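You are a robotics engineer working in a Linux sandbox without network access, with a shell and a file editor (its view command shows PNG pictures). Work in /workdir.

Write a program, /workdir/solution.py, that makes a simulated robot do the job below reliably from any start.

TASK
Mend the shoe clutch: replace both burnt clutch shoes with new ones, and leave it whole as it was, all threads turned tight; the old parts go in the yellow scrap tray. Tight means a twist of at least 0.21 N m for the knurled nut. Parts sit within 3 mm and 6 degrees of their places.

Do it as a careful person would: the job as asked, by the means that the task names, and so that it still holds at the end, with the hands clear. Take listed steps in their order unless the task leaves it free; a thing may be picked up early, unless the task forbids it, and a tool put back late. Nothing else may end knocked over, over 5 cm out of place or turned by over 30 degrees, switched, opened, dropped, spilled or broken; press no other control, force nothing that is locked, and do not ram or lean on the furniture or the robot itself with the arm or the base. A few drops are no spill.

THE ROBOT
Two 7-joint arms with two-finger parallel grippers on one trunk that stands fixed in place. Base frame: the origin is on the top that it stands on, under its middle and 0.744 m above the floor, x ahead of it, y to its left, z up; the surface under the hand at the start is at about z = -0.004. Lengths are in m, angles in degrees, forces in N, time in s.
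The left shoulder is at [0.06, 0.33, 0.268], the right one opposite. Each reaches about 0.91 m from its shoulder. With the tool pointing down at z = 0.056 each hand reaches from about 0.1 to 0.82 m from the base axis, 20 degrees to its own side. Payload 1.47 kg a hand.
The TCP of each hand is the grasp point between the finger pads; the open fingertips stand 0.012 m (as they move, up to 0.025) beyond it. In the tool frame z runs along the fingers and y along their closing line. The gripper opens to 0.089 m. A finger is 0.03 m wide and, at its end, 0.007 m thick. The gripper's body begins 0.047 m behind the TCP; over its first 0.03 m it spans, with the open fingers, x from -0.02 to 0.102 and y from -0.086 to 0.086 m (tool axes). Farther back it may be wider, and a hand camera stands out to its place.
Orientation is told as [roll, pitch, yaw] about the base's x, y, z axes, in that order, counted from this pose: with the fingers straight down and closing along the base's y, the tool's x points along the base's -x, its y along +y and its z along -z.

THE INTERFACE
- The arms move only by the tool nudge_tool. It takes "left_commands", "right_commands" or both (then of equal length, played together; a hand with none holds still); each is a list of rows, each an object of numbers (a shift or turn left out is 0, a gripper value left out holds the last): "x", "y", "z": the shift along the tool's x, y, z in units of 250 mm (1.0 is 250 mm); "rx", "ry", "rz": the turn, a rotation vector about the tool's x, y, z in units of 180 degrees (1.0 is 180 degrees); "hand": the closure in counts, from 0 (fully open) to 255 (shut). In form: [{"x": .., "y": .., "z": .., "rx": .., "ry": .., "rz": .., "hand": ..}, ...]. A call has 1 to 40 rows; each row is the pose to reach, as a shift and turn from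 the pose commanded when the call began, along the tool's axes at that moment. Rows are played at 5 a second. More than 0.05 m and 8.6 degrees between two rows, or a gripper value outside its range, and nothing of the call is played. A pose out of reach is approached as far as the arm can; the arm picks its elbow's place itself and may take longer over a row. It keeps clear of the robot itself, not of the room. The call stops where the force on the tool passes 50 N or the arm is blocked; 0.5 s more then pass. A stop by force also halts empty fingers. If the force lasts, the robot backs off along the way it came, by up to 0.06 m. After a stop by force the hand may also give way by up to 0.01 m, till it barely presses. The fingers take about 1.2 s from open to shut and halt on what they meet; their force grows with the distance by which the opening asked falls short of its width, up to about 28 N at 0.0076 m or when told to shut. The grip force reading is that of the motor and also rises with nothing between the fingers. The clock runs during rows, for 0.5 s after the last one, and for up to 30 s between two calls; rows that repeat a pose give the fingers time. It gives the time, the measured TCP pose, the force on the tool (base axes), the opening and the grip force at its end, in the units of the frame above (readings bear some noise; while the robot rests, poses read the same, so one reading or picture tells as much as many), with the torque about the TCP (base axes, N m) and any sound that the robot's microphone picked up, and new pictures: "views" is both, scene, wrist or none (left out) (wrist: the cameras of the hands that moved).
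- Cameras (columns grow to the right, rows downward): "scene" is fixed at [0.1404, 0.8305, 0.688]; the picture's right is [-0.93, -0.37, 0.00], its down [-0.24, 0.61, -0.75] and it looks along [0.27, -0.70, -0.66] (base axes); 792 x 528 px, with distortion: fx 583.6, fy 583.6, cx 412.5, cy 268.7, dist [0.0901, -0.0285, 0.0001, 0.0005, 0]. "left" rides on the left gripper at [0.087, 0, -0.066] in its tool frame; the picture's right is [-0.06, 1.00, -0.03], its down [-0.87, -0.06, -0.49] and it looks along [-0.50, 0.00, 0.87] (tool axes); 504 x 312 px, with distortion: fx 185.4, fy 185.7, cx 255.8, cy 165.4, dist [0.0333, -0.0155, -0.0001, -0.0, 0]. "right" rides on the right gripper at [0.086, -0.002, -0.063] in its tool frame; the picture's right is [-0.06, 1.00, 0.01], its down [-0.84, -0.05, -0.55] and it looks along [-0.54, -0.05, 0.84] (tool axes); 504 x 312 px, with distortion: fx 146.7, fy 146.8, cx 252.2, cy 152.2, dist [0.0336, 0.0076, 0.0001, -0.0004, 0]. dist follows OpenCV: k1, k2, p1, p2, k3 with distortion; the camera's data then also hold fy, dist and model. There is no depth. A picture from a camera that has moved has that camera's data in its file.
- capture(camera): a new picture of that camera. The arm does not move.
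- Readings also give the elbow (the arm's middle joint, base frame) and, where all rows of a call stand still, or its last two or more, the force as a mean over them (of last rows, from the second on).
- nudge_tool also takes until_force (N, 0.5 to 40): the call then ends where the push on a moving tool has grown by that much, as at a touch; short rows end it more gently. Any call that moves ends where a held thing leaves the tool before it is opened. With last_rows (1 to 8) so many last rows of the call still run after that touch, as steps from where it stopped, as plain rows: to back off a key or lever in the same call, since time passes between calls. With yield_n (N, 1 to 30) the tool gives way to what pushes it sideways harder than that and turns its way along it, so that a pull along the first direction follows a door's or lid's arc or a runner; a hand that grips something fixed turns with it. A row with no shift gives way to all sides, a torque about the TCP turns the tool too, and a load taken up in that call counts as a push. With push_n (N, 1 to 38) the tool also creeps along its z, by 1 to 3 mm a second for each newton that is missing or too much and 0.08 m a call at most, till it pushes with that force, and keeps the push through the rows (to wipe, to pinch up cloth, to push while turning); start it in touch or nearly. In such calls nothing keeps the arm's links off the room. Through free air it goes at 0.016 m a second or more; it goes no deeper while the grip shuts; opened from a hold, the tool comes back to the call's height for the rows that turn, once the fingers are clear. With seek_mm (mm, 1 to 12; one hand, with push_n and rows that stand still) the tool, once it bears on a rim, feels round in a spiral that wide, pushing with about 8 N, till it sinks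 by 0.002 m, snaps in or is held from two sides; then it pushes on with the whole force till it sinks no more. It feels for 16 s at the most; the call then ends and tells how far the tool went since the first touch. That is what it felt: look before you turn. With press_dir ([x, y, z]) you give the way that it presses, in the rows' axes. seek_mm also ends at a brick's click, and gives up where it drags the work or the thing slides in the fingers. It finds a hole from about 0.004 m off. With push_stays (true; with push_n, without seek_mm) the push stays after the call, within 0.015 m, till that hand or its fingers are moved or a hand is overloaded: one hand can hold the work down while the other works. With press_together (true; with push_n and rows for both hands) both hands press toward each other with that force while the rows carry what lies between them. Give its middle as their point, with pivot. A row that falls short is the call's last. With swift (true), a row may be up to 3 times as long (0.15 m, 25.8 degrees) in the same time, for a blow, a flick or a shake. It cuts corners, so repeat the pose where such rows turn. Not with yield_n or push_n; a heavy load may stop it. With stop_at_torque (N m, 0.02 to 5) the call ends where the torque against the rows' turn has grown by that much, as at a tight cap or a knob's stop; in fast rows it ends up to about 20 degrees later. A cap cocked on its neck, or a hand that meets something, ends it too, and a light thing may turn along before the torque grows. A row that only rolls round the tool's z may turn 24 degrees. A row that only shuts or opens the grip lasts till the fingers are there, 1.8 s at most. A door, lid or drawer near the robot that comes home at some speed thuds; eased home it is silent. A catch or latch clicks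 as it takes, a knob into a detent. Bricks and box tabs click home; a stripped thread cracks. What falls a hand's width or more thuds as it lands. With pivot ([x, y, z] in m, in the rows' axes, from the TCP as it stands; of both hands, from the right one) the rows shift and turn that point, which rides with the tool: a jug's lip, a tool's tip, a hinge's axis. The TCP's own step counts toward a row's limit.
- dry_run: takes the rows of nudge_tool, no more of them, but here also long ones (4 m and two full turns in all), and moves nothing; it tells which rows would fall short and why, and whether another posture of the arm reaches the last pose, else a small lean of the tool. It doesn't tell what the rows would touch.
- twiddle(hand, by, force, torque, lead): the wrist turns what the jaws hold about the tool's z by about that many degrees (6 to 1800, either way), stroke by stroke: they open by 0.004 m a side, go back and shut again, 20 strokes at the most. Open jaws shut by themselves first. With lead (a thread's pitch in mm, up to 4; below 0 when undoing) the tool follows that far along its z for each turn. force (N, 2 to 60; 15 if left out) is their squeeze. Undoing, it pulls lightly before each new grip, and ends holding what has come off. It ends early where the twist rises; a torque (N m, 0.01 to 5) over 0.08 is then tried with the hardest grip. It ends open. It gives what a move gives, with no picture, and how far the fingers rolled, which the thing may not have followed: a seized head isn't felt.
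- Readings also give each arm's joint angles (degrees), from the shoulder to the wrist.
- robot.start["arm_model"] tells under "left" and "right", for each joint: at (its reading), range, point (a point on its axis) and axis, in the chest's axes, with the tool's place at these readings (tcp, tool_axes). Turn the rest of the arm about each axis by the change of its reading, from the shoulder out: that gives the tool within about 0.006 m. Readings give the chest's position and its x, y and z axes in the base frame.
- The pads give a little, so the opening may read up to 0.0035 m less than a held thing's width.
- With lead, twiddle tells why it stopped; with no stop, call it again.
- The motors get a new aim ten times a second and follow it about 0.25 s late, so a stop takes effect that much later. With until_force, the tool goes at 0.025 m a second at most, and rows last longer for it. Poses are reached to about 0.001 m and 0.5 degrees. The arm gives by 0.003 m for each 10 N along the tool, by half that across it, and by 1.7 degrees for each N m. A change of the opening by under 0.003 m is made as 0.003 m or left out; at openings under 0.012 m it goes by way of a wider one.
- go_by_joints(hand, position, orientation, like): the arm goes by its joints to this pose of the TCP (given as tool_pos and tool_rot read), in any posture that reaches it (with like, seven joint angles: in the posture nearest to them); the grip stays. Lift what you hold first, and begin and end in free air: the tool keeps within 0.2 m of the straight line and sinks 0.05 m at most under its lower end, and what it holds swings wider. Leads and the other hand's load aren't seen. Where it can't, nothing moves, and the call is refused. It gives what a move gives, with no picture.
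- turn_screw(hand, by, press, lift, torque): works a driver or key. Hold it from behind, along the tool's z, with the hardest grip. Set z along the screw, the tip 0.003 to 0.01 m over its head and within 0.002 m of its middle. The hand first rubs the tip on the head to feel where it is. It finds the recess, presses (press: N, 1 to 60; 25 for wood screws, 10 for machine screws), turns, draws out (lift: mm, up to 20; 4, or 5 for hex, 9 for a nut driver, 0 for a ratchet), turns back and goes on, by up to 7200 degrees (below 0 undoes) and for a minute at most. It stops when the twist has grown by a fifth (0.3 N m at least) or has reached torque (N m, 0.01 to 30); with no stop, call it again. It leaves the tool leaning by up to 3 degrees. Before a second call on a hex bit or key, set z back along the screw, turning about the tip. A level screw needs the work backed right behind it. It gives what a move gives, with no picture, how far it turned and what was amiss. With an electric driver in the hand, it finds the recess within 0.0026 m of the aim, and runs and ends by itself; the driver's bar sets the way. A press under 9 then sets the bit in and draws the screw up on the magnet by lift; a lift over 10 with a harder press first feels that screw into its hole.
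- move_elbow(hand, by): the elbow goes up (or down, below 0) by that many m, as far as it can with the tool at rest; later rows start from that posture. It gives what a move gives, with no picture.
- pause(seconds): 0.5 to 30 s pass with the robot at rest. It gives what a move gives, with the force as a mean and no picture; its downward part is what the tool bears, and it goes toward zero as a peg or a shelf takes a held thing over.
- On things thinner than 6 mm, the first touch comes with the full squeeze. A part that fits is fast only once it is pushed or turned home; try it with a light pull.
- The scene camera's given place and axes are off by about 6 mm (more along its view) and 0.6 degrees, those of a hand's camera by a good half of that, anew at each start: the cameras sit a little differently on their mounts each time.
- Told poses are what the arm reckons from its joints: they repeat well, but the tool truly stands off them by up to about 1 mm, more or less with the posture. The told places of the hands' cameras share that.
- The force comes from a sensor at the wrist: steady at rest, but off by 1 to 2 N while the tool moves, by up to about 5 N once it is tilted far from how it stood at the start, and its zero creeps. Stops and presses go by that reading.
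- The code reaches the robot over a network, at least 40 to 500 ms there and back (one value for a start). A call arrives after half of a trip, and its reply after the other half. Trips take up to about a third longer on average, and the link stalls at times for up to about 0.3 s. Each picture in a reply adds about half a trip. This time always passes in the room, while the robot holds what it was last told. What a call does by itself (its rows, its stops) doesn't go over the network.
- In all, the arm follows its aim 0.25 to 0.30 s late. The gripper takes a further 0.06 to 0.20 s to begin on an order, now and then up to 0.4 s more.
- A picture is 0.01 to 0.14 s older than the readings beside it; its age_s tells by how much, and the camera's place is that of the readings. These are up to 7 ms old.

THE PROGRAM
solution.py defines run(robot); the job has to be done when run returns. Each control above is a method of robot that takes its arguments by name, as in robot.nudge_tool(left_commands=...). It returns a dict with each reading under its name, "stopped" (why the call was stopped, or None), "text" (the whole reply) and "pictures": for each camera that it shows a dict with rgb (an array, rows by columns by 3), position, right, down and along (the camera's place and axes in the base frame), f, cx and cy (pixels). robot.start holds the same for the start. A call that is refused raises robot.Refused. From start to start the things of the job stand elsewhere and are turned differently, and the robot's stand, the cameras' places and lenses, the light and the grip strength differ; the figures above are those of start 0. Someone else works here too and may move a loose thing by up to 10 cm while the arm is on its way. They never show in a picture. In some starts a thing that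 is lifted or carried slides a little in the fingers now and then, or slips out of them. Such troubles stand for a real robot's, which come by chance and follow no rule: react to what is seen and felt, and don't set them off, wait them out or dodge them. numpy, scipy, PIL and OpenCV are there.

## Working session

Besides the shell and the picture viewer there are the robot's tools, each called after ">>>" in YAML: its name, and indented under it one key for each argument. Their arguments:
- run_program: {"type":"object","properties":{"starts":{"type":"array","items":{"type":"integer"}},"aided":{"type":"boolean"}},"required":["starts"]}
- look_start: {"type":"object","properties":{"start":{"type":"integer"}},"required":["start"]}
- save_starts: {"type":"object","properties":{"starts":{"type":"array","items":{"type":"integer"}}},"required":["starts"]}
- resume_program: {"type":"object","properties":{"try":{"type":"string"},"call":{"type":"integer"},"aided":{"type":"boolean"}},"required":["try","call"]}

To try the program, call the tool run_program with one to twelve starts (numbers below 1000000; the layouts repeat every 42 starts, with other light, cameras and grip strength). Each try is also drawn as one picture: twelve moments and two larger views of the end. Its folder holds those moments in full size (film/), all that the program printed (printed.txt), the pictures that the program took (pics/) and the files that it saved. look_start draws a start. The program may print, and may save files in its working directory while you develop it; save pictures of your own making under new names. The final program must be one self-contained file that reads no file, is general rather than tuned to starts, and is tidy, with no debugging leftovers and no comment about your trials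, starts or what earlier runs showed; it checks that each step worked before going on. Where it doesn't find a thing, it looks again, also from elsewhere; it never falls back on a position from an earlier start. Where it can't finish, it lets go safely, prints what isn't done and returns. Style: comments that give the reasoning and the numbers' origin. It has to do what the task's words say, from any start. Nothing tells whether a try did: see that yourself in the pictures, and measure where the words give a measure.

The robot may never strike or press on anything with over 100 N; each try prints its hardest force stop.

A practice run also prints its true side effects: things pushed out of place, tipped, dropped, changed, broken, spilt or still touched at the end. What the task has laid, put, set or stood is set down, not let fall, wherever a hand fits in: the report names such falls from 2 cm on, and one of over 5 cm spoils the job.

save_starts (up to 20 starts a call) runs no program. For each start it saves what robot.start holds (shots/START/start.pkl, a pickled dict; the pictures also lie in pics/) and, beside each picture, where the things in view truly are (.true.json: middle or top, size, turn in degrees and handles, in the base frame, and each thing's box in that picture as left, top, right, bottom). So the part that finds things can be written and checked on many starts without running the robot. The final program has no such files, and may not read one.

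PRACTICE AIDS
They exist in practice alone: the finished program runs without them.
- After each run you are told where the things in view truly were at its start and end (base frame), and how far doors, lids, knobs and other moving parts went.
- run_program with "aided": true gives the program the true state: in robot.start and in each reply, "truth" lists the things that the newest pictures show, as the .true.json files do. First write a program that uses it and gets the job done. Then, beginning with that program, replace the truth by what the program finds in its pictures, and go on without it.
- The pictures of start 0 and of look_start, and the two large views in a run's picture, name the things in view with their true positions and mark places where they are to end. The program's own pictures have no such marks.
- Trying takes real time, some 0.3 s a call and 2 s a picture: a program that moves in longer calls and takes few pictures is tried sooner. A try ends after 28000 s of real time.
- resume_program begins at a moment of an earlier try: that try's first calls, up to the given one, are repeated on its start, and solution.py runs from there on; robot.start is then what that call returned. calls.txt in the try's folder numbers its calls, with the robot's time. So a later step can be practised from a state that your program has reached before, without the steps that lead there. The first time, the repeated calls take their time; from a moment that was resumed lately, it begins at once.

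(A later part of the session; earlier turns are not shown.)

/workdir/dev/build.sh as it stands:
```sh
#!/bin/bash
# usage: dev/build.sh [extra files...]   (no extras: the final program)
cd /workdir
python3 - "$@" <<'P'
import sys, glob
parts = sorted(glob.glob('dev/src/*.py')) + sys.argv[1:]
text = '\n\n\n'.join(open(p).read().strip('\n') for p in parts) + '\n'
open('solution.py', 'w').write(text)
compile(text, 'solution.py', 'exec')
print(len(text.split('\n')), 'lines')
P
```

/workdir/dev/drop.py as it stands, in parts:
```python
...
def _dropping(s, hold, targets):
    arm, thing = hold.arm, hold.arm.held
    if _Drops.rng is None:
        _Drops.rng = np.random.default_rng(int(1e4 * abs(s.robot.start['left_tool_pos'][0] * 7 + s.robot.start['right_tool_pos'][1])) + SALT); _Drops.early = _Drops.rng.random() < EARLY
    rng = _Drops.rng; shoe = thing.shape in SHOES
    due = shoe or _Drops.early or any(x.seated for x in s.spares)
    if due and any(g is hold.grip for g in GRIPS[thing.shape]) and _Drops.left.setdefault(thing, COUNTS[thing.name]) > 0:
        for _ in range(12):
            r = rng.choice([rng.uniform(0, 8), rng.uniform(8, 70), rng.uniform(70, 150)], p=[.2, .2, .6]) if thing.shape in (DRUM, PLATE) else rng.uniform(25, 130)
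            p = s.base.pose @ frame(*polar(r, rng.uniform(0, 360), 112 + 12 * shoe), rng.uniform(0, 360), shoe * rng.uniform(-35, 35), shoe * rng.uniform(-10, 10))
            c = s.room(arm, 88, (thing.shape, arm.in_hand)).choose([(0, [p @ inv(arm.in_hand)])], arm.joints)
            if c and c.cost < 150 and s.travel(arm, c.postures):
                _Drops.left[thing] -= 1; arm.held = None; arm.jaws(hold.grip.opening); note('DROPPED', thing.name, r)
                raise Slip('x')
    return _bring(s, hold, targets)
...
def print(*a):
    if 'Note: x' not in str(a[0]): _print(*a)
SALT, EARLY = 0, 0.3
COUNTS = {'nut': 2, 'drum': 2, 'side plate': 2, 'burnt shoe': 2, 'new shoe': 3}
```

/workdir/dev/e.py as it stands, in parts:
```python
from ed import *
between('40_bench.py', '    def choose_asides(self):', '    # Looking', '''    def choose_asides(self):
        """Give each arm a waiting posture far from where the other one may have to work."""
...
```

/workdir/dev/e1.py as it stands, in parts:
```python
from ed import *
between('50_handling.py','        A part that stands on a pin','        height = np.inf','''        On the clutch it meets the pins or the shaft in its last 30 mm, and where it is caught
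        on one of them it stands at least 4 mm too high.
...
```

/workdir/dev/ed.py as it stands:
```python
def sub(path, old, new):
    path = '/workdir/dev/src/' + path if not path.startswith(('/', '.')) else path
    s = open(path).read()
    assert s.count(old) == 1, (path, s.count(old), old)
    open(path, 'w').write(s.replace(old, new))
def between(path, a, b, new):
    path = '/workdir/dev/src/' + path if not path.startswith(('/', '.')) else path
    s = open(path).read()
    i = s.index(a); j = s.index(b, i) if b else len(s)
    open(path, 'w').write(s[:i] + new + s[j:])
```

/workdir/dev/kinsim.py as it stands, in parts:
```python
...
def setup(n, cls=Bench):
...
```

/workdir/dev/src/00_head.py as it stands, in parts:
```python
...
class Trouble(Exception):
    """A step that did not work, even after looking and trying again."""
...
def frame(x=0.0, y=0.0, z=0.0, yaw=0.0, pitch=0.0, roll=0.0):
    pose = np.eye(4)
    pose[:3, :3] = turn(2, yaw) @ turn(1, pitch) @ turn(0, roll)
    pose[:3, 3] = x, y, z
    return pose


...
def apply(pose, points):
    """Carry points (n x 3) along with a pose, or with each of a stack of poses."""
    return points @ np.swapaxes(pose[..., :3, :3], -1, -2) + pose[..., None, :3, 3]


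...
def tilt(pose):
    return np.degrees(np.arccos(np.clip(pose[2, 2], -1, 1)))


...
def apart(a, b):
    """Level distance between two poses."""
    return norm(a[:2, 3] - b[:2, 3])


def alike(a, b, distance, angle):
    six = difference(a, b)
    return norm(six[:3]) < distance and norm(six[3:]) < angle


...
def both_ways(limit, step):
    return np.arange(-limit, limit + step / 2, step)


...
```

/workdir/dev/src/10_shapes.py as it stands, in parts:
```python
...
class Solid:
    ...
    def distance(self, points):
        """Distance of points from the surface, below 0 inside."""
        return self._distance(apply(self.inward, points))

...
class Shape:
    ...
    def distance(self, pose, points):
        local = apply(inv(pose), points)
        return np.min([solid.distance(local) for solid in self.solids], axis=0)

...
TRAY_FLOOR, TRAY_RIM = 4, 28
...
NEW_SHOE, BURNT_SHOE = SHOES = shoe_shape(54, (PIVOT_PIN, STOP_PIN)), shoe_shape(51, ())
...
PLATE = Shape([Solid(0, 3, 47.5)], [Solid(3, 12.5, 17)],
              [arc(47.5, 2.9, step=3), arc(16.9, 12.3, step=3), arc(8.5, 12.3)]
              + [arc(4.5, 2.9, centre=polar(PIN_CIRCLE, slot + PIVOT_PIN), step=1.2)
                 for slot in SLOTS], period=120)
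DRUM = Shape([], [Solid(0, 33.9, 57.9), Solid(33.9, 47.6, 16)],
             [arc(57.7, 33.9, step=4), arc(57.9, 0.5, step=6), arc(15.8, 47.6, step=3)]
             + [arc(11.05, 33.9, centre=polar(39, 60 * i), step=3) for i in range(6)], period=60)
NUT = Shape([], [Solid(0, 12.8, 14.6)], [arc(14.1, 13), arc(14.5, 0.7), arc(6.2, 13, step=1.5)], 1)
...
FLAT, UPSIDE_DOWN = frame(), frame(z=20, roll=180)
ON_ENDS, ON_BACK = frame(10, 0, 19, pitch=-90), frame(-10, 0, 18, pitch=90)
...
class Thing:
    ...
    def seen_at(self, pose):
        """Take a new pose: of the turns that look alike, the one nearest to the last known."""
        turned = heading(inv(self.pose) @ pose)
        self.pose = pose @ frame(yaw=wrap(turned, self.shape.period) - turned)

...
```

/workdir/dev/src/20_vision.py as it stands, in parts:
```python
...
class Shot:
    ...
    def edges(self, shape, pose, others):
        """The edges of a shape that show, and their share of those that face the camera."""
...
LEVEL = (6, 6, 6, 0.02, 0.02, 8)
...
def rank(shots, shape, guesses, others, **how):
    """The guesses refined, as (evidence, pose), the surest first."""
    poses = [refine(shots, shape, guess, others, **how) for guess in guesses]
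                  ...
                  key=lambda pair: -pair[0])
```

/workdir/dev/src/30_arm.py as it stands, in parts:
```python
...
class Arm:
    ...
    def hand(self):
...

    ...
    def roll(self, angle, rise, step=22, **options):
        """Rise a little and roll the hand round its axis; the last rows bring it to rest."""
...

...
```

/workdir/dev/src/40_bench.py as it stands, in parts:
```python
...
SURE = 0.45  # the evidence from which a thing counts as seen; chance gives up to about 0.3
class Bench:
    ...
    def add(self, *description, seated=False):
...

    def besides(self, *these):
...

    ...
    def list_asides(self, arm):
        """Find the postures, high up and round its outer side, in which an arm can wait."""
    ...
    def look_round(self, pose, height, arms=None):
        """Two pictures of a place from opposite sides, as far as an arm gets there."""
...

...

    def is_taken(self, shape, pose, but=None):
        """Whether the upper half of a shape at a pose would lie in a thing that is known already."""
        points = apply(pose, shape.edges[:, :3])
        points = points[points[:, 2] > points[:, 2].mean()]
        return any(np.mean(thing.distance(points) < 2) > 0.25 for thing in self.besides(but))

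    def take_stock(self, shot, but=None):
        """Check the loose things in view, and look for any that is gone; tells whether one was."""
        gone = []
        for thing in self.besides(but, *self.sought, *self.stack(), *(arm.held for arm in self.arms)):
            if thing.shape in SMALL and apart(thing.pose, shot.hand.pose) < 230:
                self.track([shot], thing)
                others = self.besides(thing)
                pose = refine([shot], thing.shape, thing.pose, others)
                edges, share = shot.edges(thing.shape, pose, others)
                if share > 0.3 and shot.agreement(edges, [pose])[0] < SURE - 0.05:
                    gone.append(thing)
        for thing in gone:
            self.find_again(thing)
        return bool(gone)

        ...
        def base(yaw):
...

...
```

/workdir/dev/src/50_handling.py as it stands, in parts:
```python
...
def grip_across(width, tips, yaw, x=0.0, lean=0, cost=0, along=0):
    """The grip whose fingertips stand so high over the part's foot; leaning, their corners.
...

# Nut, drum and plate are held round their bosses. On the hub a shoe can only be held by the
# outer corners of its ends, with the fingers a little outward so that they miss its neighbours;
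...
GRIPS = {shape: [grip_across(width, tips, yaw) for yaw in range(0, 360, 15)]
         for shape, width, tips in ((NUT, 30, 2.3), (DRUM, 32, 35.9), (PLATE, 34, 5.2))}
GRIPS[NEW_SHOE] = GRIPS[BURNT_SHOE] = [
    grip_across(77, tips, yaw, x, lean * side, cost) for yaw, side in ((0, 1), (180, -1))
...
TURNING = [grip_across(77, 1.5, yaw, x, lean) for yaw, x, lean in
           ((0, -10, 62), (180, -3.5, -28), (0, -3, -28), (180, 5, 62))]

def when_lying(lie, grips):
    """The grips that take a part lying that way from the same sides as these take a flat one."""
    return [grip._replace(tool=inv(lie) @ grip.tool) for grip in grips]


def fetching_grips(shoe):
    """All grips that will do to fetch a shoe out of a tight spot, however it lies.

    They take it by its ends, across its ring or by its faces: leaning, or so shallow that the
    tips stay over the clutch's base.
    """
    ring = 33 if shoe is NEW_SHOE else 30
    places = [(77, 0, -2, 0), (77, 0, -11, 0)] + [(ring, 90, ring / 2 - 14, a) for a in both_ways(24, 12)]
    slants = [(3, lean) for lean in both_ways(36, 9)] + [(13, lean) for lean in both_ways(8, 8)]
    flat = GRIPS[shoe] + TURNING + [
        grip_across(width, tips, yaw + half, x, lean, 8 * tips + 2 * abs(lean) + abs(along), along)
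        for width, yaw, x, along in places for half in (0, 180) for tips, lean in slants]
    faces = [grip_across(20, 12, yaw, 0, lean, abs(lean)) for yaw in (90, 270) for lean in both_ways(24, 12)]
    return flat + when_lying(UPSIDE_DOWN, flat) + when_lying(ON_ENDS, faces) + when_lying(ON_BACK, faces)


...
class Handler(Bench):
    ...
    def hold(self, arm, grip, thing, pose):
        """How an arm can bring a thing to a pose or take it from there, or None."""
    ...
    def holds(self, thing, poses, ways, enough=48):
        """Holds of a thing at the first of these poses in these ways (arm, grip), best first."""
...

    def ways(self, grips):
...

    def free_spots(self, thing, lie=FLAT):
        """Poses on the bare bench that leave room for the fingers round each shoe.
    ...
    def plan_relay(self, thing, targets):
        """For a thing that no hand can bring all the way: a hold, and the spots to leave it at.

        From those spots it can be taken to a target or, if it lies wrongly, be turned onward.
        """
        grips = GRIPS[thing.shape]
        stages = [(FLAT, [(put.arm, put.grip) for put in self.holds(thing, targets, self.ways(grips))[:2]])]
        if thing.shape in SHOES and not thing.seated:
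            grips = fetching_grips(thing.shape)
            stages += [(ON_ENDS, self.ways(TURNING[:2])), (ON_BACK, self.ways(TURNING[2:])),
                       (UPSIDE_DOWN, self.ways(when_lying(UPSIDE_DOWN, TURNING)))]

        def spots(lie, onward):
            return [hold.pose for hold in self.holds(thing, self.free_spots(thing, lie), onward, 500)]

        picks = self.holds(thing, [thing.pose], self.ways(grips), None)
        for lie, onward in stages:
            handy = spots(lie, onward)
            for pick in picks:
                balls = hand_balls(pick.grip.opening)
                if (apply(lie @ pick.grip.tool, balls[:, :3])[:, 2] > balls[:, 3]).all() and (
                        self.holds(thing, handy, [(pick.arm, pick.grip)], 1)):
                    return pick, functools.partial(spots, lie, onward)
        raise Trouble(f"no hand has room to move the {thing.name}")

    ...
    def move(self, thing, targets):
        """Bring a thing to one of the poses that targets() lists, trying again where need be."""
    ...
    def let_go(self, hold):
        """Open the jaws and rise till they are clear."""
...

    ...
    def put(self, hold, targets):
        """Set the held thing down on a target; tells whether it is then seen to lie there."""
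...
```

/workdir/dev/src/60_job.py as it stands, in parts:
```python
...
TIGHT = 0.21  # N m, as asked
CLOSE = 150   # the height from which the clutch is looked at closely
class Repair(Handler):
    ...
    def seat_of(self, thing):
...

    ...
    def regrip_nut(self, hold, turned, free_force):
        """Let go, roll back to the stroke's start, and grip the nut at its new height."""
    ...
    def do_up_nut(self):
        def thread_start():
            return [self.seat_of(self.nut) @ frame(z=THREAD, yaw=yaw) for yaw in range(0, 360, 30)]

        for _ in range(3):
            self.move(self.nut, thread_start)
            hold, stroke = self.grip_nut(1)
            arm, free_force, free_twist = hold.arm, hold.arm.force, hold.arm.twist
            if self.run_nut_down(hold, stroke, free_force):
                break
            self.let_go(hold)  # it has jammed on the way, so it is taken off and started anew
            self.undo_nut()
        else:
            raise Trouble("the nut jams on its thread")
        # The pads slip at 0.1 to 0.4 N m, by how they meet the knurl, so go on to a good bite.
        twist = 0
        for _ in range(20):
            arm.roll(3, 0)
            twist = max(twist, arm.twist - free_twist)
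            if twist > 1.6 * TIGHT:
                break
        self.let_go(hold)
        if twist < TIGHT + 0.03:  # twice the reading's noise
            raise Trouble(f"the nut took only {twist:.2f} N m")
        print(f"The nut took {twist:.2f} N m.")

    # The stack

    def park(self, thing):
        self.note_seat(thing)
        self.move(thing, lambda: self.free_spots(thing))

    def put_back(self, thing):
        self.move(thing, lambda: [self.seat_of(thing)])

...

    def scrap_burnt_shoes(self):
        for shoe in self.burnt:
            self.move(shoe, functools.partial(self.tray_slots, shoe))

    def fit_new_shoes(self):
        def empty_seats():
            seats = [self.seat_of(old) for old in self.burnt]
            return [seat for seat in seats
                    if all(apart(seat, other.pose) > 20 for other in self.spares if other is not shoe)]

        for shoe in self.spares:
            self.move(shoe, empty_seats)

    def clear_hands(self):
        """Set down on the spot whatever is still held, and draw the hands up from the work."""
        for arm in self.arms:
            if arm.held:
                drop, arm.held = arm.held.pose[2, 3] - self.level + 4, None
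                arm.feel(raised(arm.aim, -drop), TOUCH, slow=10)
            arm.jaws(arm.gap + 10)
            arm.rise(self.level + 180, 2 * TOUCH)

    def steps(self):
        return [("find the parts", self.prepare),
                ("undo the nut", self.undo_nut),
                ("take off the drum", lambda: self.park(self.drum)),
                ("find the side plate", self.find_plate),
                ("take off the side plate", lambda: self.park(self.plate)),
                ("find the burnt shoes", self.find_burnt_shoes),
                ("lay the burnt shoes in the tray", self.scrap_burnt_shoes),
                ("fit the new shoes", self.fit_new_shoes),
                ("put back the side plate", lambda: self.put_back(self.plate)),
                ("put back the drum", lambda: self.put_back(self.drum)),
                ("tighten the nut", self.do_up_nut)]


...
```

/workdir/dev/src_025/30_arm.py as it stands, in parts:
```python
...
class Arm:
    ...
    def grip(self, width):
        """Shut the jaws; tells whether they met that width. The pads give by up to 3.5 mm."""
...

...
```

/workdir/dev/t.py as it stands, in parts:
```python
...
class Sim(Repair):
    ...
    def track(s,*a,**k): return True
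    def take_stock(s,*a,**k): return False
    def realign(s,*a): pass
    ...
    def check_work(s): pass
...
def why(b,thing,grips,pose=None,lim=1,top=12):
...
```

View /workdir/dev/s1.png

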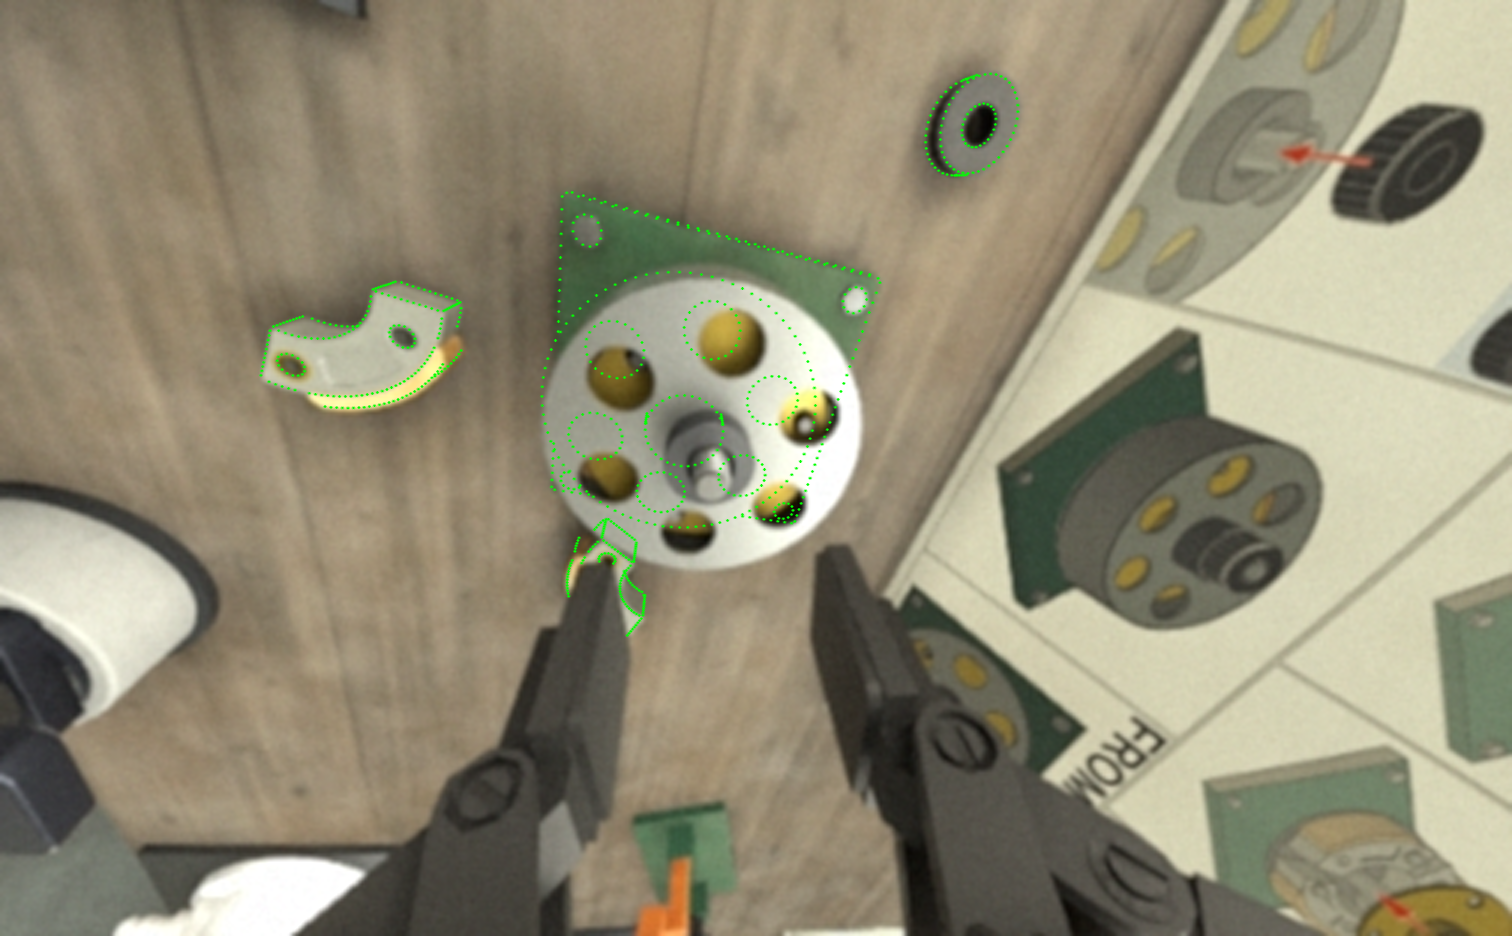

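```bash
cd /workdir/dev && python3 - <<'E'
from ed import *
import inspect, ed
print(inspect.getsource(ed))
E
cat > a6.py <<'E'
from t import *
def load(run,n,k):
    D=pickle.load(open(f'/workdir/runs/{run}_start{n}/drop_{k:02d}.pkl','rb'))
    kk,b,rest=setup(n,Sim); b.o=''; b.things=[]; b.level=D['level']
    for nm,s,p,se,me in D['known']:
        t=b.add(nm,globals()[s],D['found'] if me else p,seated=se and not me)
        if me: T_=t
        if nm=='base': b.base=t
        if nm=='tray': b.tray=t
    [b.list_asides(a) for a in b.arms]
    return b,T_,D
if __name__=='__main__':
  for n in (18,28):
    b,t,D=load('026',n,3)
    print(n,t.name,(inv(b.base.pose)@t.pose)[:3,3],tilt(t.pose),t.pose[:3,2],t.pose[:3,3])
    why(b,t,GRIPS[PLATE],top=8,lim=3)
E
python3 a6.py
```

```text
def sub(path, old, new):
    path = '/workdir/dev/src/' + path if not path.startswith(('/', '.')) else path
    s = open(path).read()
    assert s.count(old) == 1, (path, s.count(old), old)
    open(path, 'w').write(s.replace(old, new))
def between(path, a, b, new):
    path = '/workdir/dev/src/' + path if not path.startswith(('/', '.')) else path
    s = open(path).read()
    i = s.index(a); j = s.index(b, i) if b else len(s)
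    open(path, 'w').write(s[:i] + new + s[j:])

18 side plate [-74.41  43.16  28.04] 35.69968315002005 [-0.49  0.31  0.81] [178.51 228.97  19.66]
r 3 {'column': -100, 'arm': -65, 'A.own': -23, 'A.column': -35, 'A.arm': -41} [ 131.   75.  -69.   77.   34.   78. -170.]
r 4 {'column': -100, 'arm': -66, 'A.own': -45, 'A.column': -43, 'A.arm': -49} [ 120.   59.  -44.   79.    6.   72. -170.]
r 5 {'column': -100, 'arm': -68, 'A.own': -11, 'A.column': -34, 'A.arm': -40} [132.  78. -73.  77.  38.  80. 158.]
r 6 {'column': -100, 'arm': -71, 'A.own': -4, 'A.column': -34, 'A.arm': -40} [133.  80. -75.  76.  40.  81. 142.]
r 7 {'column': -100, 'arm': -74, 'A.own': -11, 'A.column': -34, 'A.arm': -40} [132.  78. -73.  77.  38.  80. 128.]
r 8 {'column': -100, 'arm': -76, 'A.own': -10, 'A.column': -34, 'A.arm': -40} [133.  80. -75.  76.  40.  81. 112.]
r 15 {'column': -100, 'arm': -65, 'A.own': -11, 'A.column': -34, 'A.arm': -40} [132.  78. -73.  77.  38.  80.   8.]
r 16 {'column': -100, 'arm': -66, 'A.own': -17, 'A.column': -34, 'A.arm': -40} [132.  77. -71.  77.  36.  79.  -6.]
28 side plate [-36.55 -77.6   27.33] 36.26956439134387 [ 0.29 -0.51  0.81] [303.92 125.98  21.68]
l 0 {'leaflet': -43} [ 31.  21.  16. 124. -14.  72.  74.]
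l 1 {'leaflet': -43} [ 28.  22.  19. 124. -15.  72.  90.]
l 2 {'leaflet': -43} [ 31.  21.  16. 124. -14.  72. 104.]
l 3 {'leaflet': -43} [ 28.  22.  19. 124. -15.  72. 120.]
l 4 {'leaflet': -43} [ 31.  21.  16. 124. -14.  72. 134.]
l 5 {'leaflet': -43} [ 28.  22.  19. 124. -15.  72. 150.]
l 6 {'leaflet': -43} [ 31.  21.  16. 124. -14.  72. 164.]
l 7 {'leaflet': -43} [ 62.  21. -16. 124.  -4.  70. 170.]
```

```bash
cd /workdir && grep -H "FOUND" runs/026_*/notes.txt | cut -c6-170 | grep nut; tail -n 3 runs/026_*/printed.txt | cut -c1-200 | head -70
```

```text
026_start20/notes.txt:[106] t=250.7 FOUND 0 nut True 1 z -0 tilt 0 cpu 2 | true-est [ 0.   -0.39  0.37] yaw 0.0 tilt 0
026_start20/notes.txt:[125] t=287.2 FOUND 1 nut True 1 z 0 tilt 0 cpu 2 | true-est [ 0.41 -0.26  0.34] yaw 0.0 tilt 0
026_start5/notes.txt:[122] t=281.0 FOUND 0 nut True 1 z -0 tilt 0 cpu 2 | true-est [56.   -1.41  0.43] yaw -0.0 tilt 0
==> runs/026_start1/printed.txt <==
              ^^^^^^^^^^^^^^^^^^^^^^^^^^^^^^^^^^^^^^^^^^^^
IndexError: index 55 is out of bounds for axis 1 with size 55


==> runs/026_start14/printed.txt <==
              ^^^^^^^^^^^^^^^^^^^^^^^^^^^^^^^^^^^^^^^^^^^^
IndexError: index 55 is out of bounds for axis 1 with size 55


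==> runs/026_start18/printed.txt <==
Stopped: no hand has room to move the side plate. Not done: take off the side plate, find the burnt shoes, lay the burnt shoes in the tray, fit the new shoes, put back the side plate, put back the dru

==> runs/026_start20/printed.txt <==
              ^^^^^^^^^^^^^^^^^^^^^^^^^^^^^^^^^^^^^^^^^^^^
IndexError: index 55 is out of bounds for axis 1 with size 55


==> runs/026_start21/printed.txt <==
              ^^^^^^^^^^^^^^^^^^^^^^^^^^^^^^^^^^^^^^^^^^^^
IndexError: index 55 is out of bounds for axis 1 with size 55


==> runs/026_start28/printed.txt <==
Stopped: no hand has room to move the side plate. Not done: take off the side plate, find the burnt shoes, lay the burnt shoes in the tray, fit the new shoes, put back the side plate, put back the dru

==> runs/026_start29/printed.txt <==
              ^^^^^^^^^^^^^^^^^^^^^^^^^^^^^^^^^^^^^^^^^^^^
IndexError: index 55 is out of bounds for axis 1 with size 55


==> runs/026_start3/printed.txt <==
              ^^^^^^^^^^^^^^^^^^^^^^^^^^^^^^^^^^^^^^^^^^^^
IndexError: index 55 is out of bounds for axis 1 with size 55


==> runs/026_start34/printed.txt <==
              ^^^^^^^^^^^^^^^^^^^^^^^^^^^^^^^^^^^^^^^^^^^^
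IndexError: index 55 is out of bounds for axis 1 with size 55


==> runs/026_start36/printed.txt <==
Stopped: no hand has room to move the drum. Not done: take off the drum, find the side plate, take off the side plate, find the burnt shoes, lay the burnt shoes in the tray, fit the new shoes, put bac

==> runs/026_start5/printed.txt <==
Stopped: the drum could not be moved. Not done: take off the drum, find the side plate, take off the side plate, find the burnt shoes, lay the burnt shoes in the tray, fit the new shoes, put back the 

==> runs/026_start7/printed.txt <==
              ^^^^^^^^^^^^^^^^^^^^^^^^^^^^^^^^^^^^^^^^^^^^
IndexError: index 55 is out of bounds for axis 1 with size 55
```

```bash
cd /workdir/dev && python3 - <<'E'
from ed import *
sub('40_bench.py', "apart(thing.pose, shot.hand.pose) < 230", "apart(thing.pose, shot.camera) < 200")
between('40_bench.py', "    def is_taken(", "    def take_stock(", '''    def is_taken(self, shape, pose, but=None):
        """Whether a shape at a pose would sink into the bench, or its upper half into a thing."""
        points = apply(pose, shape.edges[:, :3])
        upper = points[points[:, 2] > points[:, 2].mean()]
        return points[:, 2].min() < self.level - 4 or any(
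            np.mean(thing.distance(upper) < 2) > 0.25 for thing in self.besides(but))

''')
between('50_handling.py', "# Nut, drum and plate are held round", "GRIPS[NEW_SHOE] =", '''def when_lying(lie, grips):
    """The grips that take a part lying that way from the same sides as these take a flat one."""
    return [grip._replace(tool=inv(lie) @ grip.tool) for grip in grips]


def boss_grips(shape, leans):
    """Nut, drum and plate are held round their bosses; by the pads' corners if the hand leans."""
    width, tips = {NUT: (30, 2.3), DRUM: (32, 35.9), PLATE: (34, 5.2)}[shape]
    grips = [grip_across(width, tips, 0, -lean / 3.5, lean, 2 * abs(lean)) for lean in leans]
    return [grip for yaw in range(0, 360, 15) for grip in when_lying(frame(yaw=-yaw), grips)]


GRIPS = {shape: boss_grips(shape, [0]) for shape in (NUT, DRUM, PLATE)}
# On the hub a shoe can only be held by the outer corners of its ends, with the fingers a little
# outward so that they miss its neighbours; a lean keeps the wrist off a shoulder close by.
''')
between('50_handling.py', '''def when_lying(lie, grips):
    """The grips that take a part lying that way from the same sides as these take a flat one."""
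    return [grip._replace(tool=inv(lie) @ grip.tool) for grip in grips]


def fetching''', "    places = [(77", '''def fetching_grips(shape):
    """All grips that will do to fetch a part out of a tight spot, however it lies.

    They take a shoe by its ends, across its ring or by its faces: leaning, or so shallow that
    the tips stay over the clutch's base.
    """
    if shape not in SHOES:
        return boss_grips(shape, both_ways(36, 12))
    ring = 33 if shape is NEW_SHOE else 30
''')
sub('50_handling.py', "flat = GRIPS[shoe] + TURNING", "flat = GRIPS[shape] + TURNING")
between('50_handling.py', "        grips = GRIPS[thing.shape]\n        stages", "            stages += [(ON_ENDS", '''        puts = self.holds(thing, targets, self.ways(GRIPS[thing.shape]))
        grips = GRIPS[thing.shape] if thing.seated else fetching_grips(thing.shape)
        stages = [(FLAT, [(put.arm, put.grip) for put in puts[:2]])]
        if thing.shape in SHOES and not thing.seated:
''')
between('60_job.py', "        # The pads slip at 0.1", "    # The stack", '''        twist = self.tighten(hold, stroke, free_force, free_twist)
        self.let_go(hold)
        if twist < TIGHT + 0.03:  # twice the reading's noise
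            raise Trouble(f"the nut took only {twist:.2f} N m")
        print(f"The nut took {twist:.2f} N m.")

    def tighten(self, hold, stroke, free_force, free_twist):
        """Turn on in small steps, reading the twist at rest; tells the greatest one.

        The pads slip at 0.1 to 0.4 N m, by how they meet the knurl, so it takes a good bite.
        """
        arm, steps, twist = hold.arm, int(min(stroke, 60) / 3), 0
        for _ in range(4):
            for _ in range(steps):
                arm.roll(3, 0)
                twist = max(twist, arm.twist - free_twist)
                if twist > 1.6 * TIGHT:
                    break
            if twist > 1.3 * TIGHT:
                break
            self.regrip_nut(hold, 3 * steps, free_force)
        return twist

''')
between('60_job.py', "    def scrap_burnt_shoes(self):", "    def fit_new_shoes", '''    def in_tray(self, shoe):
        x, y, z = (inv(self.tray.pose) @ shoe.pose)[:3, 3]
        return abs(x) < 63 and abs(y) < 48 and z < TRAY_RIM

    def scrap_burnt_shoes(self):
        for shoe in itertools.filterfalse(self.in_tray, self.burnt):
            try:
                self.move(shoe, functools.partial(self.tray_slots, shoe))
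            except Trouble:
                if not self.in_tray(shoe):  # one that has slid out of the fingers' reach may stay
                    raise

''')
sub('60_job.py', "    def clear_hands(self):", '''    def check_work(self):
        """Look once more at the tray, since someone else works here too, and at the clutch."""
        for shot in self.look_round(self.tray.pose, 200):
            self.take_stock(shot)
        self.scrap_burnt_shoes()
        shots = self.look_round(self.base.pose, CLOSE)
        for thing in (self.drum, self.nut):
            seat = self.seat_of(thing)
            score, pose = rank(shots, thing.shape, [seat], self.besides(thing), spread=LEVEL)[0]
            thing.pose = seat
            thing.seen_at(pose)
            if score < SURE or not alike(thing.pose, seat, 3, 6):
                raise Trouble(f"the {thing.name} is not seen in its place")

    def clear_hands(self):''')
sub('60_job.py', '''("tighten the nut", self.do_up_nut)]''', '''("tighten the nut", self.do_up_nut),
                ("check the work", self.check_work)]''')
E
cat > a7.py <<'E'
from a6 import *
for n in (18,28):
    b,t,D=load('026',n,3); t0=time.time()
    try:
        pick,goal=b.plan_relay(t,b.free_spots(t)); print(n,pick.cost,pick.arm.side,tilt(pick.grip.tool),tilt(t.pose@pick.grip.tool),time.time()-t0)
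    except Trouble as e: print(e); why(b,t,fetching_grips(PLATE),top=8,lim=3)
E
python3 a7.py; python3 t.py 1 2
```

```text
18 375.653248600595 right 144.0 172.09597747639793 2.0933117866516113
28 336.7742520833853 right 144.0 169.34682216712457 2.770336151123047
1 nR65N-175 >p dR2>p sR48>p bL155>T bL101>T nL50>C nL49>C sL45>C dR7>C nR54>C nR53N175  | 43 calls 2966 deg 12s
2 nR48N-175 >p dR3>p sR49>p bL163>T bL125>T nR45>C nR131nR91>p nR49>C sR44>C dR4>C nR65>C nR38N175  | 55 calls 3389 deg 28s
```

```bash
cd /workdir/dev && python3 - <<'E'
from ed import *
sub('./drop.py', "if due and any(g is hold.grip for g in GRIPS[thing.shape]) and", "if due and (thing.shape is NUT or any(g is hold.grip for g in GRIPS[thing.shape])) and")
sub('./drop.py', "rng.uniform(0, 360), shoe * rng.uniform(-35, 35), shoe * rng.uniform(-10, 10))", "rng.uniform(0, 360), lean * rng.uniform(-35, 35), lean * rng.uniform(-10, 10))")
sub('./drop.py', "shoe = thing.shape in SHOES\n", "shoe = thing.shape in SHOES; lean = shoe or thing.shape is NUT\n")
sub('./drop.py', "SALT, EARLY = 0, 0.3", "SALT, EARLY = 1, 0")
sub('./drop.py', "COUNTS = {'nut': 2, 'drum': 2, 'side plate': 2, 'burnt shoe': 2, 'new shoe': 3}", "COUNTS = {'nut': 3, 'drum': 0, 'side plate': 1, 'burnt shoe': 1, 'new shoe': 2}")
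E
cd /workdir && dev/build.sh dev/drop.py dev/rec.py
```

```text
2092 lines
```

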